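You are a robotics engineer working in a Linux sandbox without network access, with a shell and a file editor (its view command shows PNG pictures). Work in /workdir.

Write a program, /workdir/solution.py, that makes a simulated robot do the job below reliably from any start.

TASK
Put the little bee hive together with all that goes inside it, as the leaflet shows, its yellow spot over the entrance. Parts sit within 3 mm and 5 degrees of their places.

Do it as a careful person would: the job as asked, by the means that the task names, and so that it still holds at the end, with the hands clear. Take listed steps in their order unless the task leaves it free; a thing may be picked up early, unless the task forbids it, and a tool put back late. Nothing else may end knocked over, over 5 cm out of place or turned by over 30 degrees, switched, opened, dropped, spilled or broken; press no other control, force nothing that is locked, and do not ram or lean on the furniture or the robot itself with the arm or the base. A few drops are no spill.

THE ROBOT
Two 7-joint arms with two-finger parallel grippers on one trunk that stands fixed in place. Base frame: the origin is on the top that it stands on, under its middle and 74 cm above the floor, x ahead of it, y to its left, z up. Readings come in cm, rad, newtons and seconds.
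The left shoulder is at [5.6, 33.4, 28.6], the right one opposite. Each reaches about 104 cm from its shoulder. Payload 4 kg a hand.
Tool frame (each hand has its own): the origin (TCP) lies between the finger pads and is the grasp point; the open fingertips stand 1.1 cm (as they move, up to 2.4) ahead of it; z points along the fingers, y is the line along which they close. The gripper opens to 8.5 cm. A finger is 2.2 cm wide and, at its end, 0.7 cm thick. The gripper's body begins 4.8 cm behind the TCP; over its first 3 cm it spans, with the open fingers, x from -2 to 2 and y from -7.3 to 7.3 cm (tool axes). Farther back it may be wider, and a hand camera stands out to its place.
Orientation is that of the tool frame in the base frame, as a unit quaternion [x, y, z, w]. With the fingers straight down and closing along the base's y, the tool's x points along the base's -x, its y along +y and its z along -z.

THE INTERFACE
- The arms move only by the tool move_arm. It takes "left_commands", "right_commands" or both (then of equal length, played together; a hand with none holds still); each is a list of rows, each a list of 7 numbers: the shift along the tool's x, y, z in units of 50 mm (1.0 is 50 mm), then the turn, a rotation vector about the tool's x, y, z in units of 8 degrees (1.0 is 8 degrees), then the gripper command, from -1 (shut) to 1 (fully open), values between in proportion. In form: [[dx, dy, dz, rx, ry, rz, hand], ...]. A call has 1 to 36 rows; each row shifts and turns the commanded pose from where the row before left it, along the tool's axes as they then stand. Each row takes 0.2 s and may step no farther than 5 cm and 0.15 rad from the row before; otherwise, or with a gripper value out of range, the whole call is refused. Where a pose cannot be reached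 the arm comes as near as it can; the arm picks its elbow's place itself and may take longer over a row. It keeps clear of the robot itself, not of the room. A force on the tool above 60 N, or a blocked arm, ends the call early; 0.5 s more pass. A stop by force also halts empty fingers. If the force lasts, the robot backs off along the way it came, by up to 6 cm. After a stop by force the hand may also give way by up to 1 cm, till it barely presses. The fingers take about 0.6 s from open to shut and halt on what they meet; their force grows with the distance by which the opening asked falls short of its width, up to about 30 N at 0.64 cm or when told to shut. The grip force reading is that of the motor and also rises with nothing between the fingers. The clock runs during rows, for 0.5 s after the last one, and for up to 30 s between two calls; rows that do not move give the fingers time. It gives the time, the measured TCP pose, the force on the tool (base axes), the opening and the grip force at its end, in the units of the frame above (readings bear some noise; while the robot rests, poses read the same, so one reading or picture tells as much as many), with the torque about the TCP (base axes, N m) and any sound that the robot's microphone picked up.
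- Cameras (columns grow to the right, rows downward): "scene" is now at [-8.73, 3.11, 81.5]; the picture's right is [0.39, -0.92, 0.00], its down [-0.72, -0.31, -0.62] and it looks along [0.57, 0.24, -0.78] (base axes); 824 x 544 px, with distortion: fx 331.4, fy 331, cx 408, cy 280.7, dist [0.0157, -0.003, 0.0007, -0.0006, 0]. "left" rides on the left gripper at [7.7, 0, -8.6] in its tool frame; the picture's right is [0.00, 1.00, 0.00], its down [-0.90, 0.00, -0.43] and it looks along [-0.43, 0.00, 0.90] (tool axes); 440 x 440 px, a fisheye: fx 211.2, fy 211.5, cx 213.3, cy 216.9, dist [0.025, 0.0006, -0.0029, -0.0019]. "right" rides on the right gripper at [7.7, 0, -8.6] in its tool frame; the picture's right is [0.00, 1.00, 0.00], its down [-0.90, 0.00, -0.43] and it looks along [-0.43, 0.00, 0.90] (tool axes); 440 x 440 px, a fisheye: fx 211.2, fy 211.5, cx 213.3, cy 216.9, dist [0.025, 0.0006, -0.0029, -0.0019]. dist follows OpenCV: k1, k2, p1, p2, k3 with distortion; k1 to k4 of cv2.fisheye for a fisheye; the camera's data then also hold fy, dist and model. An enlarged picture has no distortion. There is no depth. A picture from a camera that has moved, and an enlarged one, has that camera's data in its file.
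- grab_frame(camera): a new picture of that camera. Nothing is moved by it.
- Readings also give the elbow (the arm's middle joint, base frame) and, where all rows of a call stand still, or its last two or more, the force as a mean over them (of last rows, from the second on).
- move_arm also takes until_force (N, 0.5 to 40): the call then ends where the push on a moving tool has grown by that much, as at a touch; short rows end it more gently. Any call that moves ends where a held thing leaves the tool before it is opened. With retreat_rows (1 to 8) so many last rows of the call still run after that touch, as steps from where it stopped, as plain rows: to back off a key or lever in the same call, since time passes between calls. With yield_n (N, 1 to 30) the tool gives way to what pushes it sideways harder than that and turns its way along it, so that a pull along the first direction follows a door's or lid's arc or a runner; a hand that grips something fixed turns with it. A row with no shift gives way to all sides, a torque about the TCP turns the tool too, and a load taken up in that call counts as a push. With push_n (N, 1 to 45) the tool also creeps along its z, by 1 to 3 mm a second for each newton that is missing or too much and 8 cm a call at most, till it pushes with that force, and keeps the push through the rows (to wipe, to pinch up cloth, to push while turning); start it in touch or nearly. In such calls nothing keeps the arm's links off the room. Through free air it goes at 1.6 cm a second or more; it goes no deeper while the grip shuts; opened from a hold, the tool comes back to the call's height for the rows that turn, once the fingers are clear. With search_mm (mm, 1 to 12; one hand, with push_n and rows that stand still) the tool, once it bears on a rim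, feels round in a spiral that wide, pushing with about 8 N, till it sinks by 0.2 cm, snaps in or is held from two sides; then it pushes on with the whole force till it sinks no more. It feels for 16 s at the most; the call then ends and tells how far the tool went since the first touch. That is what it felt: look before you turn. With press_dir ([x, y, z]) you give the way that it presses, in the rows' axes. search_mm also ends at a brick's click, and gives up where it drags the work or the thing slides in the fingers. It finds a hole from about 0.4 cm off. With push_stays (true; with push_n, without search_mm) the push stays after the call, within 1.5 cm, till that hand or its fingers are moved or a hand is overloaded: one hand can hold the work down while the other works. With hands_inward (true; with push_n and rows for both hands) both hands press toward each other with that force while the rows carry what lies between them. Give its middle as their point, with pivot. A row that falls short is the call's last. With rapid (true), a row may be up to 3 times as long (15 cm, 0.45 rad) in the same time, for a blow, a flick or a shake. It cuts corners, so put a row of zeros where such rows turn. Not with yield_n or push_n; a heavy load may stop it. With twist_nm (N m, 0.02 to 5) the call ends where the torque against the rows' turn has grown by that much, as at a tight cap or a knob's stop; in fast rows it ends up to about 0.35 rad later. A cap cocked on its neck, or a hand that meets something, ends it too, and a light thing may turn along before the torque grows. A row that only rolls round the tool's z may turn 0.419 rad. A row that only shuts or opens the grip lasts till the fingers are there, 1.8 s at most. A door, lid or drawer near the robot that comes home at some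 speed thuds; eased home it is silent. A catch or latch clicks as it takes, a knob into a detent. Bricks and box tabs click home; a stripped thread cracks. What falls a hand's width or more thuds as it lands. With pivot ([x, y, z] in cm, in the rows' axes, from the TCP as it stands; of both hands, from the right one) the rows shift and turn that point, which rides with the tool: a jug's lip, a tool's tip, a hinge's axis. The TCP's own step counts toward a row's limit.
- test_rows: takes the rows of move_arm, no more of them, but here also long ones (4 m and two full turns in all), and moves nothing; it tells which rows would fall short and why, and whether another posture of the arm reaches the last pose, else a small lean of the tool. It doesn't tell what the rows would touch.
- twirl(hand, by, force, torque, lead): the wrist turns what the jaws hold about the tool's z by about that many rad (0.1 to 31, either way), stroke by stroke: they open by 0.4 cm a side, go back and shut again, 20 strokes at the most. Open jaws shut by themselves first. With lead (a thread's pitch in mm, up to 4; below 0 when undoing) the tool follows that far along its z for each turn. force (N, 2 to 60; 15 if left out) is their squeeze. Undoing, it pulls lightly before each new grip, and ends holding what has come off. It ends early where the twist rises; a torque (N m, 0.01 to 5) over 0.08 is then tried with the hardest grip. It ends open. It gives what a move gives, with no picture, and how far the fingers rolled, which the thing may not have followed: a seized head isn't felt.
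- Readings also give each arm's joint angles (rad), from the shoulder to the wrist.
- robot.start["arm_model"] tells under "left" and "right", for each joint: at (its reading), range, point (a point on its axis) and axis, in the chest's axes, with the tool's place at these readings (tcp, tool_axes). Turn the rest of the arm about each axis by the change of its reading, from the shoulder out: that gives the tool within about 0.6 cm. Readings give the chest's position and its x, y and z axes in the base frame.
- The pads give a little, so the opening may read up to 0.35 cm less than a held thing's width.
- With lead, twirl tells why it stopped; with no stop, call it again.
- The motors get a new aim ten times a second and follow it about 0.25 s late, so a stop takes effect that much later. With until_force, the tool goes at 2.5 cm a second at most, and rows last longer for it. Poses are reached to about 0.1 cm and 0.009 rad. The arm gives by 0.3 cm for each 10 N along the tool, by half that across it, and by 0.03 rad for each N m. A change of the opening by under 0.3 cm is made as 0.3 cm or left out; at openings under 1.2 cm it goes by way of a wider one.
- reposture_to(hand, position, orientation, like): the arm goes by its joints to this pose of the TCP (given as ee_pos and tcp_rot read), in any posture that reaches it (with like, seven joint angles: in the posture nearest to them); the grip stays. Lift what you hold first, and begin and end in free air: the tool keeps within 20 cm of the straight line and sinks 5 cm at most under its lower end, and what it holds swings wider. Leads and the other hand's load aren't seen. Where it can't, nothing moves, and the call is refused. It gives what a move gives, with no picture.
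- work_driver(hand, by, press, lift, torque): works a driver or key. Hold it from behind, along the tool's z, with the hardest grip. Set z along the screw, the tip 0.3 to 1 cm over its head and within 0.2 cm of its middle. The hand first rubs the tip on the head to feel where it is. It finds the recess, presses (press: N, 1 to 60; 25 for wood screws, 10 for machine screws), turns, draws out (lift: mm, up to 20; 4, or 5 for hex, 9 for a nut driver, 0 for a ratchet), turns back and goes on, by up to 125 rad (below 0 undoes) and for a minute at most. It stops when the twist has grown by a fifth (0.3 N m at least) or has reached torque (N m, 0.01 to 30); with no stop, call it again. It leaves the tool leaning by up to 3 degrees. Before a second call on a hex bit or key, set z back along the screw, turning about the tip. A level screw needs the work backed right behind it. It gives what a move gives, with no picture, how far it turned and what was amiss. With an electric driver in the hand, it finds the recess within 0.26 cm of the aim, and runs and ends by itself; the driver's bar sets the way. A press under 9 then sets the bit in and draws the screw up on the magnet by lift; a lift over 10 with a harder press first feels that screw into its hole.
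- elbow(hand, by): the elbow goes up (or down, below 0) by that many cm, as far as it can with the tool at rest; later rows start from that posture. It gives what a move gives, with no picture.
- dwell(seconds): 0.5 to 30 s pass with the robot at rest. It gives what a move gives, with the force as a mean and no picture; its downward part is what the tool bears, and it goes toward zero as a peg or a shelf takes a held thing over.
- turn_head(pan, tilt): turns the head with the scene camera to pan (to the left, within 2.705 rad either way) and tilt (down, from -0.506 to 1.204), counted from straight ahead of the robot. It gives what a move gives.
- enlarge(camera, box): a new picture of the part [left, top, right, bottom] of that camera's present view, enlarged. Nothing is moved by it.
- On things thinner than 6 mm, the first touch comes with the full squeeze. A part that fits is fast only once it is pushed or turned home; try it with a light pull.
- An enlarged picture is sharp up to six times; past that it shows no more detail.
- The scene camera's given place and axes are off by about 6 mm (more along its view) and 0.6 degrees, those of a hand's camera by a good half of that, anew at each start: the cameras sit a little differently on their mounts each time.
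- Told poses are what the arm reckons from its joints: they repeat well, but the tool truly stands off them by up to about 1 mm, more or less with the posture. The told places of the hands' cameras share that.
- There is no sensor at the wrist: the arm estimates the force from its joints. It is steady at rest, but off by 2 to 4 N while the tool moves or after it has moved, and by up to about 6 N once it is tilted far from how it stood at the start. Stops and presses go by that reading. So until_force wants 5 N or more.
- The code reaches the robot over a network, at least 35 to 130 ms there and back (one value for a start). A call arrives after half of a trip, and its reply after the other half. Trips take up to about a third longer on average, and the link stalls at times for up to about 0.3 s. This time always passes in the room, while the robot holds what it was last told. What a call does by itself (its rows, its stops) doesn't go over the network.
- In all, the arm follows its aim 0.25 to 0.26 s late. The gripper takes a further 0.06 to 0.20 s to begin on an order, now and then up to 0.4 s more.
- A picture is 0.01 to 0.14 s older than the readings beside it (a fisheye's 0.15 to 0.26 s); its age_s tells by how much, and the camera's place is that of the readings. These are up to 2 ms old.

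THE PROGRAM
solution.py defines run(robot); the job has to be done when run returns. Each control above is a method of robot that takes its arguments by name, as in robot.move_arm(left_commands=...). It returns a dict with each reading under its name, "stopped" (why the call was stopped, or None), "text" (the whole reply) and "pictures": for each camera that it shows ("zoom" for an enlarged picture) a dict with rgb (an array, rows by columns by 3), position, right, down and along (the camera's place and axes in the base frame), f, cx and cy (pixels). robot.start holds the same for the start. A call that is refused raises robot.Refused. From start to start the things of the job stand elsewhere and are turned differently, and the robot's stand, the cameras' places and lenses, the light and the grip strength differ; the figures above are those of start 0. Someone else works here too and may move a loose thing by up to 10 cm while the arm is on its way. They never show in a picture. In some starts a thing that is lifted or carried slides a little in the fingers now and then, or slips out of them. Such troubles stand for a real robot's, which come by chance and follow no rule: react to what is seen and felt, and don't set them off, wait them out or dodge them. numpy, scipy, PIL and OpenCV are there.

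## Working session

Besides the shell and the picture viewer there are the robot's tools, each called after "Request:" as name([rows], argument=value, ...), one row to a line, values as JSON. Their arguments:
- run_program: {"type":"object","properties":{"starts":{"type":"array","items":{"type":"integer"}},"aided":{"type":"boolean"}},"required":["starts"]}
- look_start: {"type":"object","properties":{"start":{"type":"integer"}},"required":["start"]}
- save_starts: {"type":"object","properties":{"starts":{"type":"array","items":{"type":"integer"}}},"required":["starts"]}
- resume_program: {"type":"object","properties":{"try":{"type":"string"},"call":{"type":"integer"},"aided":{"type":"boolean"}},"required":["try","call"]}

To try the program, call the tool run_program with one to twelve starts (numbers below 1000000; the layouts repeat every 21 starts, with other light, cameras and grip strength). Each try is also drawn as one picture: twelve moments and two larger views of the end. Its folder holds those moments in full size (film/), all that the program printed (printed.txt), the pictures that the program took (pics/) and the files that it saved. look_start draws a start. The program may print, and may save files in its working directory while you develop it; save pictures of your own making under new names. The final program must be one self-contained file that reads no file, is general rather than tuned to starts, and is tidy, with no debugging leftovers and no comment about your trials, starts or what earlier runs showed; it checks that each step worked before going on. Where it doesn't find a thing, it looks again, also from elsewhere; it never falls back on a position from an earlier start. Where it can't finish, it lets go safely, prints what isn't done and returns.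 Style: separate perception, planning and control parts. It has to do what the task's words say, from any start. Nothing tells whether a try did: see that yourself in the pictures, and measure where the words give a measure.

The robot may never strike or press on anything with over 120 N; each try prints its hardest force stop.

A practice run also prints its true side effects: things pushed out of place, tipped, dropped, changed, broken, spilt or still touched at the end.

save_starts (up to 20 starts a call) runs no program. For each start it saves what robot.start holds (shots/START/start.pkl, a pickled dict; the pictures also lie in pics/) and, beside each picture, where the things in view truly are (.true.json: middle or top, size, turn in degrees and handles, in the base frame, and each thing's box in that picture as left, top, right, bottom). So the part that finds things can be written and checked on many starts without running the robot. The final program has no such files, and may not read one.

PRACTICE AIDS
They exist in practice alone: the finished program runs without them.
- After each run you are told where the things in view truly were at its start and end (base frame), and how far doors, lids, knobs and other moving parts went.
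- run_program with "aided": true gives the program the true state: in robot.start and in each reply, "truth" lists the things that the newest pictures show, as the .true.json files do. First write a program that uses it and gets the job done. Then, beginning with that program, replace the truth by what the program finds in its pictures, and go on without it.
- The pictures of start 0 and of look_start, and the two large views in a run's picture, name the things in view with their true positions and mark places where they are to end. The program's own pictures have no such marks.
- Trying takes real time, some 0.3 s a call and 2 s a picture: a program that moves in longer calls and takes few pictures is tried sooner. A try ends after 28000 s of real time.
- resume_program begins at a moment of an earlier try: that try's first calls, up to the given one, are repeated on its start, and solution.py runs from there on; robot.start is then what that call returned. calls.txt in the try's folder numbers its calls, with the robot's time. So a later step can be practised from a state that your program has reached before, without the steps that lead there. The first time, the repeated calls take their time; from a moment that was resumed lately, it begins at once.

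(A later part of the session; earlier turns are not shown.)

```bash
cd /workdir/runs/; for d in 01[0-3]*; do echo == $d; grep -v "want\|down to\|placed\|post\|^  ->" $d/printed.txt | grep -v "jaw.*None" | cut -c1-200 | sed 's/the force on the tool changed by.*/FORCE/'; done
```

```text
== 010_start1
   board 22.3 [([55.0, 42.0, 4.5], 90.0, 0)]
entrance block
hive body
   mv 76.8 right [51.22 13.03 16.28] -> [51.17 12.99 15.98] [-1.0, 0.9, -1.3] 2.24 None
queen excluder
   mv 98.3 right [56.24 16.08 17.04] -> [56.28 16.11 27.13] [-0.4, 0.6, -0.8] 0.35 stopped in row 4 (right hand): FORCE
   SLID 99.3 queen excluder [ 0.69  0.   -3.29  0.    4.7 ] [57.6 16.1 16.2  9.   4.8]
wax frame
   mv 122.8 right [56.24 14.3  17.05] -> [56.26 14.36 24.44] [-2.0, -0.1, 0.6] 1.41 stopped in row 6 (right hand): FORCE
   SLID 123.8 wax frame+++ [ 0.1  -0.1  -8.37 -0.1   0.  ] [57.1 14.3  9.4  8.9  0. ]
wax frame
   MOVED 154.2 queen excluder [57.6 16.7 16.2  8.9  4.9] [57.7 17.1 16.1  8.9  5.1]
wax frame
   mv 183.8 right [56.24  8.9  16.2 ] -> [56.28  8.91 16.53] [-1.5, 0.3, 6.8] 1.41 None
   SLID 185.2 wax frame+ [ 0.24  0.13 -0.56 -0.1  -0.1 ] [57.1  9.   9.4  8.9  0. ]
wax frame
   mv 213.9 right [56.24  6.2  16.2 ] -> [56.23  6.28 16.61] [0.0, 0.7, 6.0] 1.41 None
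   SLID 215.3 wax frame [ 0.22  0.01 -0.59  0.   -0.1 ] [57.1  6.3  9.4  9.   0. ]
   mv 216.6 right [56.21  6.27 19.6 ] -> [56.13  6.27 19.13] [0.0, -0.1, -0.2] 1.8 None
frame feeder
   MOVED 239.5 queen excluder [57.7 17.1 16.1  8.9  5. ] [57.7 15.9 16.2  9.   4.8]
   mv 244.2 left [56.8  18.95 17.05] -> [56.83 18.92 20.63] [-0.3, -1.0, -0.8] 4.2 stopped in row 9 (left hand): FORCE
   SLID 245.7 frame feeder [ 0.21  0.28 -4.6   0.    0.1 ] [57.2 19.2 10.7  9.   0.1]
fondant block
   MOVED 264.6 wax frame++ [57.  11.6  9.4  9.   0. ] [57.1 11.2 10.2  9.   1.2]
   MOVED 264.6 wax frame+++ [57.2 14.4  9.4  9.   0. ] [57.4 12.9 10.8  9.   1.7]
   MOVED 264.6 queen excluder [57.6 15.7 16.2  9.   4.9] [57.2 20.2 14.8  9.   8.6]
   MOVED 267.0 wax frame++ [57.1 11.2 10.2  9.   1.2] [57.1 10.4 10.1  9.   0. ]
   MOVED 267.0 wax frame+++ [57.4 12.9 10.8  9.   1.7] [57.2 12.4 10.9  9.   1. ]
   mv 268.2 left [56.39 18.95 16.19] -> [56.33 18.97 22.66] [-1.0, 1.0, -3.9] 3.08 stopped in row 3 (left hand): FORCE
crown board
   mv 288.5 left [50.9  13.   19.96] -> [51.   13.32 20.18] [1.5, 6.4, 0.3] 0.59 None
   MOVED 288.5 entrance block [62.7  8.5  2.8  9.   0. ] [60.1 -2.3  2.8  9.2  0. ]
   MOVED 288.5 hive body [57.1 13.1  8.5  9.   0. ] [54.4  1.9  8.5  9.1  0. ]
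   MOVED 288.5 wax frame [57.1  6.2  9.4  9.   0. ] [54.6 -4.8  9.4  9.1  0. ]
   MOVED 288.5 wax frame+ [57.1  8.9  9.4  9.   0. ] [54.5 -1.5  9.5  9.1  1.1]
   MOVED 288.5 wax frame++ [57.1 10.4 10.1  9.   0. ] [54.4 -0.2 10.2  9.1  1.1]
   MOVED 288.5 wax frame+++ [57.2 12.5 11.1  9.   1.1] [54.6  1.2 10.6  9.1  1.2]
   MOVED 288.5 queen excluder [57.2 20.2 14.6  8.8  9. ] [54.3  8.9 15.   9.1  8.4]
   MOVED 288.5 frame feeder [57.2 19.2 10.7  9.   0. ] [54.3  8.  10.7  9.1  0.2]
   MOVED 288.5 fondant block [57.  19.  18.1  9.   0. ] [53.3  2.  17.7  9.1  1.2]
   MOVED 288.5 hive floor [58.3 13.   2.7  9.   0. ] [55.6  2.1  2.7  9.1  0. ]
   MOVED 291.0 entrance block [60.1 -2.3  2.8  9.2  0. ] [60.  -2.9  2.8  9.1  0. ]
   MOVED 291.0 hive body [54.4  1.9  8.5  9.1  0. ] [54.4  1.3  8.5  9.1  0. ]
   MOVED 291.0 wax frame [54.6 -4.8  9.4  9.1  0. ] [54.5 -5.4  9.3  9.1  0. ]
   MOVED 291.0 wax frame+ [54.5 -1.5  9.5  9.1  1.1] [54.4 -2.   9.6  9.1  1.2]
   MOVED 291.0 wax frame++ [54.4 -0.2 10.2  9.1  1.1] [54.3 -0.7 10.2  9.1  1.2]
   MOVED 291.0 wax frame+++ [54.6  1.2 10.6  9.1  1.2] [54.5  0.6 10.7  9.1  1.3]
   MOVED 291.0 queen excluder [54.3  8.9 15.   9.1  8.4] [54.3  8.3 14.9  9.1  8.5]
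   MOVED 291.0 frame feeder [54.3  8.  10.7  9.1  0.2] [54.3  7.4 10.7  9.1  0.2]
   MOVED 291.0 fondant block [53.3  2.  17.7  9.1  1.2] [53.2  1.3 17.7  9.1  1.2]
   MOVED 291.0 hive floor [55.6  2.1  2.7  9.1  0. ] [55.5  1.5  2.7  9.1  0. ]
   mv 293.3 left [50.9  13.   17.86] -> [50.75 12.95 19.17] [1.0, 2.4, -0.1] 0.59 stopped in row 8 (left hand): FORCE
   MOVED 293.3 wax frame+ [54.4 -2.   9.6  9.1  1.2] [54.4 -1.8  9.7  9.1  1.6]
   MOVED 293.3 wax frame++ [54.3 -0.7 10.2  9.1  1.2] [54.3 -0.5 10.4  9.1  1.7]
   MOVED 293.3 wax frame+++ [54.5  0.6 10.7  9.1  1.3] [54.5  0.8 11.   9.1  1.7]
   MOVED 293.3 queen excluder [54.3  8.3 14.9  9.1  8.5] [54.3  8.3 14.6  8.9  9. ]
   MOVED 293.3 fondant block [53.2  1.3 17.7  9.1  1.2] [53.2  1.9 18.1  9.1  0.1]
   MOVED 294.2 wax frame+ [54.4 -1.8  9.7  9.1  1.6] [54.4 -2.8  9.4  9.1  0. ]
   MOVED 294.2 wax frame++ [54.3 -0.5 10.4  9.1  1.7] [54.3 -1.4 10.1  9.1  0. ]
   MOVED 294.2 wax frame+++ [54.5  0.8 11.   9.1  1.7] [54.7  0.  10.   9.1  0.1]
   SLID 294.2 crown board [ 0.09  0.9  -1.    0.3   1.2 ] [56.9 13.8 15.6  9.3  1.2]
feed hole cork
   MOVED 322.0 wax frame+++ [54.7  0.  10.   9.1  0.1] [54.3 -0.1  9.4  9.1  0. ]
   MOVED 322.0 queen excluder [54.2  8.5 14.6  9.1  9. ] [50.9  7.9 14.6  9.1  8.7]
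   MOVED 322.0 fondant block [53.2  2.2 18.1  9.1  0.1] [52.9  1.7 17.9 10.3  0.3]
   MOVED 322.0 crown board [56.8 13.8 15.7  9.3  1.1] [53.4 14.9  9.3 16.2  8.6]
   SLID 323.0 feed hole cork [ -0.05  -0.03 -13.63   0.    -0.1 ] [56.9 18.   2.   9.   0. ]
    heard: thud
queen cell plug
   MOVED 344.0 crown board [53.4 14.7  9.3 16.3  8.6] [55.8 23.1  2.8 17.1 17.9]
   MOVED 344.0 feed hole cork [56.9 18.   2.   9.   0. ] [57.  18.8  1.9  9.1  0. ]
   MOVED 345.2 queen excluder [50.7  7.9 14.8  9.1  8.4] [50.7  7.8 15.   9.1  7.9]
   mv 347.3 left [56.37 10.25 17.96] -> [56.43 10.25 18.69] [-2.4, 1.2, 13.5] 2.2 None
   mv 350.6 left [56.43 10.26 21.7 ] -> [56.44 10.29 20.89] [1.3, -0.5, -2.5] 2.75 None
   MOVED 350.6 queen excluder [50.6  7.7 15.   9.1  7.9] [50.6  7.6 15.3  9.1  7.4]
   MOVED 350.6 queen cell plug [57.1 10.3 15.4  8.9  0. ] [ 61.   14.2   2.8 -11.4  18. ]
    heard: thud
hive roof
   MOVED 368.7 queen excluder [50.6  7.6 15.3  9.1  7.4] [50.6  7.6 14.8  9.1  8.4]
   MOVED 368.7 fondant block [53.   1.8 17.8 10.4  0.1] [53.1  0.9 17.8  9.3  0. ]
   mv 372.3 left [57.   13.   21.76] -> [56.92 13.01 22.7 ] [1.0, -0.5, -0.3] 1.8 stopped in row 9 (left hand): FORCE
   MOVED 372.3 queen excluder [50.6  7.6 14.8  9.1  8.4] [50.6  7.7 14.6  9.   9. ]
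   MOVED 372.3 fondant block [53.1  0.9 17.8  9.2  0. ] [53.1  0.6 18.1  9.2  0.7]
   MOVED 373.2 fondant block [53.1  0.6 18.1  9.2  0.7] [53.2  0.7 17.9  9.1  0.3]
   SLID 373.2 hive roof [ 1.3   2.23 -4.79  2.    4.4 ] [58.2 15.2 13.6 11.   4.5]
   MOVED 374.6 queen excluder [50.3  7.4 14.6  9.1  8.8] [50.8  7.5 15.2  9.1  7.4]
   MOVED 374.6 fondant block [53.2  0.7 17.9  9.1  0.3] [53.6  3.8 16.   9.1  7.4]
   MOVED 374.6 hive roof [58.2 15.2 13.6 11.   4.5] [66.4 13.5 11.3 13.  10. ]
   MOVED 376.2 hive roof [66.4 13.5 11.3 13.  10. ] [71.7 22.9  6.5 12.2 15.7]
   end 379.9 [([71.7, 22.9, 6.5], 122.0, 157)]
== 010_start2
   board 23.5 [([50.0, 47.0, 4.5], 90.0, 0)]
entrance block
hive body
queen excluder
   mv 97.4 right [51.24 21.08 17.04] -> [51.15 20.96 27.02] [0.2, 0.6, -2.1] 0.37 stopped in row 4 (right hand): FORCE
   SLID 98.4 queen excluder [ 0.89  0.   -1.42  0.1   1.  ] [52.8 21.2 18.2  9.1  1. ]
   mv 101.3 right [51.16 21.06 35.24] -> [51.15 20.87 34.47] [0.3, -1.0, -0.8] 8.51 None
wax frame
   MOVED 124.0 queen excluder [52.7 21.4 18.2  9.1  1. ] [51.9 21.2  8.2  9.   0. ]
   SLID 127.1 wax frame+++ [-0.09  0.   -0.71  0.   -0.1 ] [52.  19.4  9.4  9.   0. ]
wax frame
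   SLID 155.7 wax frame++ [-0.08  0.02 -0.48  0.   -0.2 ] [52.  16.7  9.4  9.   0. ]
wax frame
wax frame
   SLID 203.5 wax frame [ 0.04  0.07 -0.28  0.   -0.1 ] [51.9 11.2 18.8  9.   0. ]
frame feeder
   mv 239.1 left [51.8  23.95 17.05] -> [51.83 23.89 22.51] [-0.2, 1.6, 1.4] 4.21 stopped in row 5 (left hand): FORCE
   MOVED 241.4 frame feeder [52.  24.  17.1  8.9  0.3] [52.  25.2 15.2  9.   5.5]
fondant block
   mv 260.9 left [51.39 23.95 22.99] -> [51.43 23.91 23.12] [0.5, 1.9, 0.6] 2.83 stopped in row 9 (left hand): the held thing left the tool; the commanded pose is now the measured one
   MOVED 260.9 frame feeder [52.  25.2 15.2  9.   5.5] [51.8 25.2 15.5  9.   3.5]
   SLID 260.9 fondant block [ 0.14 -1.58 -1.04  0.    3.5 ] [52.2 22.3 17.6  9.   3.5]
   mv 263.2 left [51.39 23.95 16.19] -> [51.37 23.83 22.8 ] [0.1, 1.6, 1.1] 2.88 stopped in row 3 (left hand): FORCE
crown board
   mv 285.4 left [45.9  18.   19.96] -> [45.83 18.35 19.71] [2.1, 6.7, -1.5] 0.6 None
   MOVED 285.4 entrance block [57.8 13.6  2.8  9.   0. ] [54.5 -2.6  2.8  9.1  0. ]
   MOVED 285.4 hive body [51.9 18.1  8.5  9.   0. ] [48.5  1.6  8.5  9.1  0. ]
   MOVED 285.4 wax frame [51.9 11.3  9.4  9.   0. ] [48.7 -5.2  9.4  9.1  0. ]
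   MOVED 285.4 wax frame+ [52.  14.1  9.4  9.   0. ] [48.7 -2.4  9.4  9.1  0. ]
   MOVED 285.4 wax frame++ [52.  16.8  9.4  9.   0. ] [48.6  0.3  9.4  9.2  0. ]
   MOVED 285.4 wax frame+++ [52.  19.4  9.4  9.   0. ] [48.6  3.   9.4  9.1  0.2]
   MOVED 285.4 queen excluder [52.  21.2  8.1  9.   0.1] [48.5  4.7  8.2  9.1  0.1]
   MOVED 285.4 frame feeder [51.8 25.3 15.5  9.   3.5] [48.3  6.7 17.   9.1  0.6]
   MOVED 285.4 fondant block [52.1 22.3 17.7  9.   3.5] [48.8  2.9 17.8  9.1  0.2]
   MOVED 285.4 hive floor [53.3 18.   2.7  9.   0. ] [49.9  1.7  2.7  9.1  0. ]
   MOVED 286.6 entrance block [54.5 -2.6  2.8  9.1  0. ] [54.5 -3.   2.8  9.1  0. ]
   MOVED 286.6 wax frame++ [48.6  0.3  9.4  9.2  0. ] [48.6 -0.1  9.4  9.1  0. ]
   MOVED 286.6 frame feeder [48.3  6.7 17.   9.1  0.6] [48.3  6.1 17.1  9.1  1. ]
   MOVED 286.6 fondant block [48.8  2.9 17.8  9.1  0.2] [48.8  2.2 17.9  9.1  0.7]
   mv 290.1 left [45.9  18.   17.86] -> [45.89 18.14 18.14] [-0.2, 10.1, 4.4] 0.64 None
   MOVED 290.1 wax frame+++ [48.6  2.8  9.4  9.1  0.4] [48.6  2.5  9.3  9.1  0. ]
   MOVED 290.1 frame feeder [48.3  6.1 17.1  9.1  1. ] [48.7  6.5 16.3  9.1  1.2]
   MOVED 290.1 fondant block [48.8  2.2 17.9  9.1  0.7] [48.8  2.6 17.8  9.1  0. ]
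   MOVED 291.5 frame feeder [48.7  6.5 16.3  9.1  1.2] [48.3  7.1 14.7  8.7  3.2]
   SLID 291.5 crown board [ 0.04 -0.01 -6.42 -0.1   4.4 ] [52.  18.2  8.9  9.   4.4]
   mv 292.8 left [45.85 18.15 21.16] -> [45.89 17.7  20.88] [0.9, 1.1, -1.2] 1.61 None
feed hole cork
   SLID 317.5 feed hole cork [ 1.00e-02  1.11e+00 -1.11e+01  1.00e-01  4.40e+00] [51.9 24.1  4.4  9.1  4.4]
    heard: thud
queen cell plug
   mv 344.3 left [51.37 15.25 17.96] -> [51.34 15.29 18.28] [0.7, 3.1, 5.8] 2.21 None
   SLID 345.7 queen cell plug [  3.7    8.28 -10.29 -11.9   10.4 ] [55.7 23.7  4.7 -2.9 10.4]
   MOVED 345.7 feed hole cork [51.8 24.1  4.4  9.1  4.4] [51.6 24.1  4.4  7.9  4.4]
hive roof
   mv 366.4 left [52.   18.   26.06] -> [52.13 18.3  26.14] [-0.3, 8.1, -1.7] 1.79 None
   MOVED 366.4 frame feeder [48.3  7.1 14.7  8.7  3.2] [48.1  6.5 15.1  8.9  3.4]
   MOVED 366.4 fondant block [48.8  2.6 17.8  9.1  0. ] [48.8 -0.8 16.7  9.1  6.5]
   MOVED 368.7 hive body [48.5  1.2  8.5  9.1  0. ] [48.4  0.8  8.5  9.2  0. ]
   MOVED 368.7 wax frame [48.7 -5.6  9.4  9.1  0. ] [48.7 -6.   9.4  9.2  0.1]
   MOVED 368.7 queen excluder [48.4  4.3  8.2  9.1  0.1] [48.3  3.9  8.2  9.2  0.1]
   MOVED 368.7 fondant block [48.8 -0.8 16.7  9.1  6.5] [48.7 -2.  16.  -9.8  9. ]
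   mv 370.4 left [52.   18.   21.76] -> [52.05 18.07 24.46] [0.4, 1.3, -1.9] 1.79 stopped in row 6 (left hand): FORCE
   MOVED 370.4 fondant block [48.7 -2.  16.  -9.8  9. ] [48.7 -2.  16.  10.1  9. ]
   MOVED 371.3 crown board [52.  18.1  8.8  9.   4.3] [51.9 18.7  8.6  9.2  4.2]
   MOVED 371.3 queen cell plug [55.7 23.6  4.6 -3.1 10.3] [54.8 24.6  4.4 -5.1  9.3]
   MOVED 371.3 feed hole cork [51.6 24.1  4.4  7.9  4.3] [51.2 24.8  4.4  6.5  4.2]
   SLID 371.3 hive roof [-0.21  1.79 -9.93  0.2   3.4 ] [51.9 20.1 10.2  9.2  3.9]
   end 377.8 [([51.9, 20.1, 10.2], 92.0, 39)]
== 010_start3
   board 22.8 [([50.0, 47.0, 4.5], 90.0, 0)]
entrance block
hive body
queen excluder
   mv 99.3 right [51.24 21.08 17.04] -> [51.21 21.08 27.18] [-1.0, -1.4, 3.6] 0.35 stopped in row 4 (right hand): FORCE
   SLID 100.2 queen excluder [  0.2    0.1  -11.28   0.    -0.1 ] [52.1 21.2  8.2  9.   0. ]
    heard: thud
   mv 103.2 right [51.21 21.08 35.16] -> [51.21 20.97 34.25] [-0.3, -1.8, 0.9] 8.53 None
wax frame
   SLID 130.7 wax frame+++ [-0.01  0.   -0.52  0.    0.  ] [51.9 19.3  9.4  9.   0. ]
wax frame
wax frame
wax frame
frame feeder
   SLID 250.8 frame feeder [-0.02  0.1  -0.5   0.    0.  ] [52.  24.  10.7  9.   0. ]
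fondant block
   mv 277.3 left [51.39 23.95 16.19] -> [51.41 23.84 16.93] [-0.8, 1.9, 0.1] 3.0 stopped in row 14 (left hand): FORCE
   SLID 278.5 fondant block [-0.01  0.23 -1.68  0.3  -0.1 ] [52.1 24.1 10.7  9.3  0. ]
crown board
feed hole cork
queen cell plug
hive roof
   end 397.3 [([52.0, 18.0, 16.3], 90.0, 0)]
== 010_start4
   board 24.2 [([50.0, 47.0, 4.5], 90.0, 0)]
entrance block
hive body
queen excluder
wax frame
   mv 123.8 right [64.54 -6.   16.55] -> [64.54 -5.99 16.49] [1.0, -0.5, 1.2] 0.0 stopped in row 1 (right hand): the held thing left the tool; the commanded pose is now the measured one
   SLID 123.8 wax frame+++ [-0.01 -0.04 -3.87 -0.1   0.  ] [65.3 -6.   6.   8.9  0. ]
   mv 124.6 right [59.   -5.99 25.85] -> [63.77 -6.   17.63] [1.1, -0.9, -0.2] 0.0 stopped in row 1 (right hand): the held thing left the tool; the commanded pose is now the measured one
wax frame
   SLID 148.8 wax frame++ [-0.08  0.03 -0.8   0.    0.1 ] [ 66.4 -11.    8.3   9.    0.1]
   mv 154.5 right [51.24 16.6  25.85] -> [51.6  14.92 25.72] [1.1, -0.6, 1.1] 0.0 stopped in row 12 (right hand): the held thing left the tool; the commanded pose is now the measured one
   SLID 154.5 wax frame++ [ 1.06 -5.56 -4.2  -8.1   8.9 ] [53.4  9.4 14.2  0.9  9. ]
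   SLID 164.4 wax frame++ [ 0.   -0.01 -0.01  0.3   0.  ] [53.4  9.4 14.2  1.2  9. ]
wax frame
   mv 170.9 right [ 62. -16.  24.] -> [ 61.73 -16.11  24.11] [1.0, -0.5, 0.1] 2.65 None
   SLID 183.7 wax frame+ [ 0.87 -0.83 -0.06 -0.3   1.6 ] [52.9 13.  19.2  8.7  1.6]
   SLID 183.7 wax frame++ [ 10.07 -23.93  -6.76  -1.4   -0.6 ] [55.8 15.3  7.4 -0.2  8.4]
   mv 188.0 right [51.24 13.9  17.05] -> [51.27 13.96 24.24] [-0.5, -0.5, 0.3] 1.47 stopped in row 6 (right hand): FORCE
   SLID 188.0 wax frame+ [ 0.3  -0.05  0.19  0.    0.4 ] [53.2 13.  17.8  8.6  2. ]
   SLID 189.2 wax frame+ [-1.4   0.78 -2.54 -1.1   2.6 ] [51.8 13.7 15.3  7.5  4.6]
   SLID 189.2 wax frame++ [ 0.4   0.08 -0.04  0.2   0.  ] [56.2 15.3  7.4  0.   8.4]
wax frame
   SLID 203.4 wax frame+ [-0.5  -1.83 -3.57 -0.8   1.9 ] [51.2 11.8 14.7  6.7  6.5]
   SLID 204.2 wax frame+ [  1.02  -0.34  -1.39 -23.5    2.5 ] [ 51.   11.4  14.2 -16.8   9. ]
   SLID 204.2 wax frame++ [ 0.82  0.06 -0.89  0.    0.  ] [55.7 15.3  7.4  0.   8.4]
   SLID 206.0 wax frame++ [ 5.66 -0.15 -9.56  0.    0.  ] [55.9 15.3  7.4  0.   8.4]
   SLID 209.5 wax frame [-0.02 -0.47 -0.02 -0.1   0.5 ] [52.2 10.6 19.1  8.9  0.5]
   SLID 209.5 wax frame+ [  5.58 -27.57  -2.62  16.5   -5.7 ] [49.  15.8 11.3 -0.2  3.3]
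   mv 213.4 right [51.24 11.2  17.05] -> [51.31 11.31 25.23] [3.4, -1.6, 2.3] 1.47 stopped in row 4 (right hand): FORCE
   SLID 213.4 wax frame+ [-0.39  0.01  0.37 -0.1  -0.6 ] [48.6 15.9 11.  -0.3  2.7]
   SLID 214.4 wax frame [ 0.6  -0.07 -0.09  0.    0.1 ] [52.7 10.7 18.5  8.9  0.8]
   SLID 214.4 wax frame+ [-0.7  -0.07 -0.49  0.2  -1.8 ] [47.8 15.8 10.5 -0.1  0.9]
   MOVED 215.8 wax frame [52.7 10.7 18.5  8.9  0.8] [53.2 15.4 15.3 17.7  8.9]
   MOVED 215.8 wax frame+ [47.8 15.8 10.5 -0.1  0.9] [47.6 15.6 10.5 -0.1  0.5]
frame feeder
   mv 233.3 left [66.8  34.   12.95] -> [66.66 34.03 12.68] [-0.3, 0.3, -0.1] 4.2 None
   mv 240.4 left [51.8  23.95 17.05] -> [51.83 23.89 22.54] [0.7, 1.1, -0.9] 4.2 stopped in row 5 (left hand): FORCE
   SLID 241.9 frame feeder [ 0.19  0.21 -2.46  0.    3.  ] [52.1 24.  14.7  8.9  3.2]
fondant block
   mv 263.2 left [51.39 23.95 22.99] -> [54.57 16.22 23.02] [1.6, -0.1, 0.4] 2.79 stopped in row 5 (left hand): the held thing left the tool; the commanded pose is now the measured one
   MOVED 263.2 wax frame [53.2 15.4 15.3 17.7  8.9] [51.6 15.5 15.9 14.2  7.4]
   MOVED 263.2 wax frame+ [47.6 15.6 10.5 -0.1  0.5] [47.5 15.4 10.   0.   0. ]
   MOVED 263.2 wax frame++ [55.9 15.3  7.4  0.   8.4] [55.5 15.4  7.4  0.   8.4]
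   SLID 263.2 fondant block [  2.47  -6.67  -3.5  -25.2    9.  ] [ 57.7   9.6  15.1 -16.2   9. ]
   SLID 267.2 fondant block [ 3.14 -7.75  0.06 32.6   0.  ] [57.7  9.6 15.1 16.4  9. ]
   mv 268.6 left [51.39 23.95 16.19] -> [51.42 24.03 22.29] [2.1, 1.6, 2.2] 2.96 stopped in row 4 (left hand): FORCE
   SLID 268.6 fondant block [ 0.01 -0.06  0.67 -0.2   0.  ] [57.7  9.6 15.1 16.2  9. ]
   SLID 269.6 fondant block [ 0.08  0.09 -0.03  0.4   0.  ] [57.7  9.6 15.1 16.6  9. ]
crown board
   MOVED 278.3 hive roof [50.  47.   4.5  9.   0. ] [50.1 44.   4.5  9.   0. ]
   MOVED 279.1 hive roof [50.1 44.   4.5  9.   0. ] [50.2 41.4  4.5  9.1  0. ]
   mv 290.9 left [45.9  18.   19.96] -> [46.08 18.28 20.12] [3.0, 8.0, 1.7] 0.61 None
   MOVED 290.9 entrance block [57.8 13.6  2.8  9.   0. ] [57.1  7.5  2.8 11.2  0. ]
   MOVED 290.9 hive body [52.  18.1  8.5  9.   0. ] [50.2  8.  12.1  9.9  2.6]
   MOVED 290.9 wax frame [51.6 15.5 15.9 14.2  7.4] [ 48.7   3.7  14.8 -18.    7.5]
   MOVED 290.9 wax frame+ [47.5 15.4 10.   0.   0. ] [46.3  3.8 12.2  0.9  2.6]
   MOVED 290.9 wax frame++ [55.5 15.4  7.4  0.   8.4] [51.8  8.   6.3  1.6  8.6]
   MOVED 290.9 queen excluder [52.1 21.2  8.2  9.   0.1] [49.4 13.7  7.6  9.9  2.7]
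   MOVED 290.9 frame feeder [52.1 24.2 14.7  9.   3.2] [49.8 10.4 20.2  9.9  4. ]
   MOVED 290.9 fondant block [57.7  9.6 15.1 16.5  9. ] [58.5 -1.4  4.3  9.1  0.1]
   SLID 290.9 crown board [ 0.   -0.6  -0.28  0.    6.4 ] [52.2 17.7 17.2  9.   6.4]
   MOVED 290.9 hive floor [53.3 18.   2.7  9.   0. ] [51.1 11.2  2.7  9.8  0. ]
    heard: thud
   MOVED 292.1 entrance block [57.1  7.5  2.8 11.2  0. ] [57.   7.1  2.8 11.2  0. ]
   MOVED 292.1 hive body [50.2  8.  12.1  9.9  2.6] [50.1  7.6 12.1  9.9  2.6]
   MOVED 292.1 wax frame+ [46.3  3.8 12.2  0.9  2.6] [46.2  3.4 12.1  0.9  2.6]
   MOVED 292.1 wax frame++ [51.8  8.   6.3  1.6  8.6] [51.8  7.6  6.3  1.7  8.6]
   MOVED 292.1 hive floor [51.1 11.2  2.7  9.8  0. ] [51.  10.8  2.7  9.8  0. ]
   mv 293.8 left [45.9  18.   17.86] -> [45.88 18.16 19.74] [0.9, 1.9, 0.1] 0.61 stopped in row 6 (left hand): FORCE
   SLID 295.0 crown board [ 0.16  0.2  -0.53  1.1   0.  ] [52.2 17.8 16.4 10.1  6.5]
   MOVED 296.4 frame feeder [49.8 10.3 20.1  9.9  4. ] [49.7 10.7 19.9  9.9  3.9]
   MOVED 296.4 crown board [52.2 17.8 16.4 10.1  6.5] [51.  19.3 13.5 11.2  6.6]
   MOVED 297.9 hive body [50.1  7.9 11.9  9.9  2.4] [49.8 10.7  8.5  9.8  0. ]
   MOVED 297.9 wax frame [ 48.5   3.8  14.7 -17.9   7.7] [ 51.    7.9   8.5 -17.3   8.7]
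   MOVED 297.9 wax frame+ [46.2  3.6 11.8  0.9  2.2] [45.8  6.8  9.9  0.8  0.2]
   MOVED 297.9 wax frame++ [51.7  7.7  6.2  1.7  8.6] [51.1  8.2  6.4  0.7  8.6]
   MOVED 297.9 queen excluder [49.3 13.2  7.6  9.9  2.5] [49.4 13.8  8.2  9.8  0. ]
   MOVED 297.9 frame feeder [49.7 10.7 19.9  9.9  3.9] [49.  16.7 14.7  9.8  3.2]
   MOVED 297.9 crown board [51.  19.3 13.5 11.2  6.6] [50.5 31.7  8.9 -8.9 16.5]
feed hole cork
   MOVED 299.3 crown board [50.5 31.7  8.9 -8.9 16.5] [50.5 30.3  7.8 -8.7 15.9]
   SLID 323.4 feed hole cork [ 0.    0.01 -8.6  -0.1   0.7 ] [52.  23.   7.   8.9  0.7]
queen cell plug
   mv 343.5 left [51.37 15.25 19.26] -> [51.75 15.14 22.33] [-0.6, 0.1, 1.1] 2.21 stopped in row 5 (left hand): FORCE
   SLID 343.5 queen cell plug [ 0.18 -0.01 -0.02  0.    0.3 ] [52.5 15.1 19.   9.   0.3]
   SLID 345.0 queen cell plug [ 14.69   2.2  -17.19   0.5    6.8 ] [67.2 17.3  1.8  9.5  7.1]
    heard: thud, thud
hive roof
   retarget [ 0.2 -5.6  0. ] {'name': 'hive roof', 'centre': [50.2, 41.4, 4.5], 'size': [20.6, 14.4, 7.2], 'yaw': 91.0, 'tilt': 0, 'foot_top_z': [0.9, 8.1]}
   MOVED 360.4 crown board [50.5 30.3  7.8 -8.7 15.9] [50.3 29.3  9.8 -8.5 13.6]
   MOVED 360.4 feed hole cork [51.9 23.   7.   8.8  0.8] [51.7 22.9  6.4  8.9  3. ]
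   MOVED 361.4 crown board [50.3 29.3  9.8 -8.5 13.6] [50.4 27.9 10.  -8.6 12.1]
   MOVED 361.4 feed hole cork [51.7 22.9  6.4  8.9  3. ] [52.  22.6  5.1  7.6  3.8]
   MOVED 363.6 crown board [50.4 27.9 10.  -8.6 12.1] [57.4 26.6  9.7 11.8  5.1]
   MOVED 363.6 feed hole cork [52.  22.6  5.1  7.6  3.8] [53.8 23.3  2.6 -4.8 15.3]
   MOVED 366.2 entrance block [57.   7.1  2.8 11.2  0. ] [57.1  3.4  2.8 11.1  0. ]
   MOVED 366.2 hive body [49.8 10.7  8.5  9.8  0. ] [50.   3.7 12.5  9.9  2.9]
   MOVED 366.2 wax frame [ 51.    7.8   8.5 -17.3   8.7] [51.2  2.9  8.9 17.6  7.5]
   MOVED 366.2 wax frame+ [45.8  6.8  9.9  0.8  0.2] [46.1 -0.5 12.1  0.9  2.7]
   MOVED 366.2 wax frame++ [51.1  8.2  6.4  0.7  8.6] [51.1  3.6  6.7 -0.1  7.9]
   MOVED 366.2 wax frame+++ [65.3 -6.   6.   8.9  0. ] [65.3 -6.5  6.   9.1  0.5]
   MOVED 366.2 queen excluder [49.4 13.8  8.2  9.8  0. ] [49.3  9.5  8.4  9.9  2.8]
   MOVED 366.2 frame feeder [49.  16.4 14.7  9.8  3.2] [49.6  5.5 20.8  9.9  4.6]
   MOVED 366.2 fondant block [58.5 -1.4  4.3  9.1  0. ] [58.3 -4.6  4.4 10.1  0.5]
   MOVED 366.2 crown board [57.4 26.6  9.7 11.8  5.1] [56.  23.6  4.9 11.7  1.8]
   MOVED 366.2 queen cell plug [67.2 17.3  1.8  9.5  7.1] [202.1 -18.6 -72.9  10.4   9. ]
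   MOVED 366.2 feed hole cork [53.8 23.3  2.6 -4.8 15.3] [53.9 22.8  2.  -5.  18. ]
   SLID 366.2 hive roof [ 0.   -0.97 -0.05  0.    3.1 ] [51.9 17.1 21.6  9.   3.1]
   MOVED 366.2 hive floor [51.  10.8  2.7  9.8  0. ] [51.1  7.2  2.7  9.8  0. ]
    heard: thud, thud, thud
   MOVED 367.4 crown board [56.  23.6  4.9 11.7  1.8] [55.8 23.6  4.8 11.8  1.2]
   MOVED 367.4 queen cell plug [202.1 -18.6 -72.9  10.4   9. ] [195.2   8.7 -72.9  10.4   9. ]
   mv 370.0 left [52.   18.   21.76] -> [52.04 18.07 22.4 ] [0.5, 4.3, -0.1] 1.81 stopped in row 9 (left hand): FORCE
   MOVED 370.0 hive body [50.   3.7 12.5  9.9  2.9] [50.   4.1 12.2  9.9  2.7]
   MOVED 370.0 queen excluder [49.3  9.5  8.4  9.9  2.8] [49.3  9.7  7.8  9.9  2.6]
   MOVED 370.0 frame feeder [49.7  5.5 20.8  9.9  4.6] [49.6  6.3 20.4  9.9  4.4]
   MOVED 370.0 queen cell plug [195.2   8.7 -72.9  10.4   9. ] [191.6  24.1 -72.9  -6.8   9. ]
   SLID 370.0 hive roof [-0.17 -0.75  0.14  0.1   2.  ] [51.9 16.4 18.1  9.1  5.1]
   SLID 371.0 hive roof [-0.46  0.03 -0.02  0.1   0.1 ] [51.4 16.3 18.1  9.2  5.2]
   MOVED 372.4 hive body [50.   4.2 12.1  9.9  2.5] [50.   5.  11.4  9.8  1.9]
   MOVED 372.4 wax frame [51.2  3.1  8.6 17.6  7.7] [51.3  3.3  8.2 17.4  7.9]
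   MOVED 372.4 wax frame+ [46.1  0.  11.9  0.9  2.3] [46.   0.9 11.6  0.8  1.7]
   MOVED 372.4 queen excluder [49.3  9.7  7.8  9.9  2.6] [49.4  9.6  7.8  9.8  2. ]
   MOVED 372.4 frame feeder [49.6  6.6 20.2  9.9  4.4] [49.4  8.3 19.2  9.8  3.9]
   MOVED 372.4 hive roof [51.4 16.3 18.1  9.2  5.2] [51.9 16.6 18.3  9.1  5.5]
   MOVED 374.0 hive body [50.   5.  11.4  9.8  1.9] [49.9  7.1  8.5  9.9  0. ]
   MOVED 374.0 wax frame [51.3  3.3  8.2 17.4  7.9] [ 51.7   4.4   7.  -17.7   8.5]
   MOVED 374.0 wax frame+ [46.   0.9 11.6  0.8  1.7] [46.   3.1  9.9  0.9  0.2]
   MOVED 374.0 wax frame++ [51.2  3.8  6.5 -0.6  7.9] [50.   4.7  7.   0.3  8.5]
   MOVED 374.0 queen excluder [49.4  9.6  7.8  9.8  2. ] [49.5 10.2  8.2  9.9  0. ]
   MOVED 374.0 frame feeder [49.4  8.3 19.2  9.8  3.9] [48.5 12.9 14.6  9.9  3.8]
   MOVED 374.0 crown board [55.7 23.7  4.8 11.8  1.2] [58.4 23.9  3.4 12.7  0.6]
   MOVED 374.0 hive roof [51.9 16.6 18.3  9.1  5.5] [57.3 23.1 12.6  4.3  4.4]
   end 377.8 [([57.3, 23.1, 12.6], 43.0, 44)]
```

```bash
cd /workdir; ls; ls dev runs; cat dev/lib0.py dev/kin0.py dev/lib1.py
```

```text
dev
pics
runs
shots
solution.py
start0
dev:
e1.py
e2.py
e3.py
e4.py
e5.py
e6.py
e7.py
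fit1.py
fit2.py
geo.py
kin0.py
lib0.py
lib1.py
mont.py
o1.py
o2.py
pmodel.py
state.pkl

runs:
002_start1
003_start0
004_start0
005_start0
006_start0
007_start0
008_start0
009_start0
010_start1
010_start2
010_start3
010_start4
import numpy as np, cv2, json, pickle
from scipy.spatial.transform import Rotation as Rot, Slerp
DOWN = Rot.from_quat([0,1,0,0])
def ori(yaw=0,pitch=0,roll=0):
    # pitch>0: fingers point away from the robot
    return Rot.from_euler('y',-pitch,degrees=True)*Rot.from_euler('x',roll,degrees=True)*Rot.from_euler('z',yaw,degrees=True)*DOWN
class Bot:
    def __init__(s,robot):
        s.r=robot; s.last=robot.start
        s.grip={h:(1.0 if s.last[h+'_grip_width']>8.3 else s.last[h+'_grip_width']/8.5*2-1) for h in('left','right')}
        s.n=0
    def pose(s,h):
        return np.array(s.last[h+'_ee_pos'],float),Rot.from_quat(s.last[h+'_tcp_rot'])
    def rows(s,h,p,R,step=4.5,astep=0.14,g=None,frm=None):
        p0,R0=frm or s.pose(h)
        p=np.array(p,float)
        rv=(R0.inv()*R).as_rotvec()
        n=int(max(1,np.ceil(np.linalg.norm(p-p0)/step),np.ceil(np.linalg.norm(rv)/astep)))
        out=[]
        for i in range(n):
            Ri=R0*Rot.from_rotvec(rv*i/n)
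            d=Ri.inv().apply((p-p0)/n)/5
            out.append([*map(float,d),*map(float,np.degrees(rv/n)/8),float(s.grip[h] if g is None else g)])
        return out
    def go(s,h,p,R,step=4.5,g=None,**kw):
        if g is not None: s.grip[h]=g
        rows=s.rows(h,p,R,step)
        for i in range(0,len(rows),36):
            s.last=s.r.move_arm(**{h+'_commands':rows[i:i+36]},**kw)
            if s.last['stopped']: break
        q,Q=s.pose(h)
        print('go',h,np.round(p,2),'->',q,'aerr %.3f'%(Q.inv()*R).magnitude(),'F',s.last[h+'_ft_force'],'w',s.last[h+'_grip_width'],s.last['stopped'],np.round(s.last[h+'_joint angles'],2))
        return s.last
    def save(s,name,pic):
        cv2.imwrite(name+'.png',pic['rgb'][:,:,::-1])
        pickle.dump(dict(pic,reading={k:v for k,v in s.last.items() if k not in('pictures','arm_model')}),open(name+'.pkl','wb'))
    def grab(s,cam,name):
        r=s.r.grab_frame(camera=cam); s.save(name,r['pictures'][cam]); return r
    def zoom(s,cam,box,name):
        r=s.r.enlarge(camera=cam,box=[int(b) for b in box]); s.save(name,r['pictures']['zoom']); return r
class Kin:
    def __init__(s,model,chest):
        s.q0=np.array(model['at']); s.lim=np.array(model['range'])
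        s.pt=np.array(model['point'])+chest; s.ax=np.array(model['axis']); s.ax/=np.linalg.norm(s.ax,axis=1)[:,None]
        s.tcp=np.array(model['tcp'])+chest; s.R0=Rot.from_matrix(np.array(model['tool_axes']).T).as_matrix()
    def fk(s,q):
        R=np.eye(3);t=np.zeros(3);P=[];A=[]
        for i in range(7):
            P.append(R@s.pt[i]+t);A.append(R@s.ax[i])
            Ri=cv2.Rodrigues(s.ax[i]*(q[i]-s.q0[i]))[0]
            t=t+R@(s.pt[i]-Ri@s.pt[i]);R=R@Ri
        return R@s.tcp+t,R@s.R0,np.array(P),np.array(A)
    def ik(s,p,R,q,it=150,pref=None):
        q=np.array(q,float);R=R.as_matrix() if isinstance(R,Rot) else R
        for k in range(it):
            x,X,P,A=s.fk(q)
            e=np.r_[(p-x)/30,cv2.Rodrigues(R@X.T)[0].ravel()]
            J=np.r_[np.cross(A,x-P).T/30,A.T]
            Ji=J.T@np.linalg.inv(J@J.T+1e-3*np.eye(6))
            d=Ji@e
            if pref is not None and k<it*0.6: d+=(np.eye(7)-Ji@J)@(pref-q)*0.2
            elif np.abs(e).max()<1e-4: break
            q=np.clip(q+d*min(1,0.3/(np.abs(d).max()+1e-9)),s.lim[:,0]+0.02,s.lim[:,1]-0.02)
        return q,np.linalg.norm(e[:3])*30,np.linalg.norm(e[3:])
def proj(pic,P):
    P=np.atleast_2d(np.array(P,float))-pic['position']
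    x,y,z=P@pic['right'],P@pic['down'],P@pic['along']
    fy=pic.get('fy',pic['f'])
    if pic.get('model')=='fisheye':
        r=np.hypot(x,y)+1e-9;t=np.arctan2(r,z);k=pic['dist']
        s=t*(1+k[0]*t**2+k[1]*t**4+k[2]*t**6+k[3]*t**8)/r
        return np.c_[pic['f']*x*s+pic['cx'],fy*y*s+pic['cy']]
    x=x/z;y=y/z
    if pic.get('model')=='radial':
        k=pic['dist'];r2=x*x+y*y;s=1+k[0]*r2+k[1]*r2**2+k[4]*r2**3
        x,y=x*s+2*k[2]*x*y+k[3]*(r2+2*x*x),y*s+k[2]*(r2+2*y*y)+2*k[3]*x*y
    return np.c_[pic['f']*x+pic['cx'],fy*y+pic['cy']]
class Bot2(Bot):
    def __init__(s,robot):
        super().__init__(robot)
        s.K={h:Kin(robot.start['arm_model'][h],np.array(robot.start['chest position'])) for h in('left','right')} if 'arm_model' in robot.start else None
    def post(s,h,p,R):
        p=np.array(p,float)
        sg=-1 if h=='left' else 1
        az=np.arctan2(p[1]-(33 if h=='left' else -33),p[0]-6)
        best=None
        for q7 in(-2,0,2):
            q0=np.array([sg*az,0.6,0,1.3,0,1.3,q7])
            q,e,a=s.K[h].ik(p,R,q0,pref=q0)
            c=e+a*30+abs(q[6])*0.01
            if best is None or c<best[0]: best=(c,q,e,a)
        print('post',h,p,np.round(best[1],2),'%.2f %.3f'%best[2:])
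        try:
            s.last=s.r.reposture_to(hand=h,position=[float(v) for v in p],orientation=[float(v) for v in R.as_quat()],like=[float(v) for v in best[1]])
            print('  ->',s.last[h+'_ee_pos'],s.last[h+'_joint angles'],s.last['stopped'])
        except s.r.Refused as e:
            print('  refused',e)
    def look(s,cam,name,targets):
        r=s.grab(cam,name); pic=r['pictures'][cam]
        for k,(c,sz) in targets.items():
            pts=np.array(c)+np.array([[a,b,d] for a in(-.5,.5) for b in(-.5,.5) for d in(-.5,.5)])*sz
            uv=proj(pic,pts);H,W=pic['rgb'].shape[:2]
            box=np.r_[np.maximum(uv.min(0),0),np.minimum(uv.max(0),[W,H])]
            if box[2]-box[0]<8 or box[3]-box[1]<8: continue
            try: s.zoom(cam,box,name+'_'+k)
            except s.r.Refused as e: print('zoom refused',e)
```

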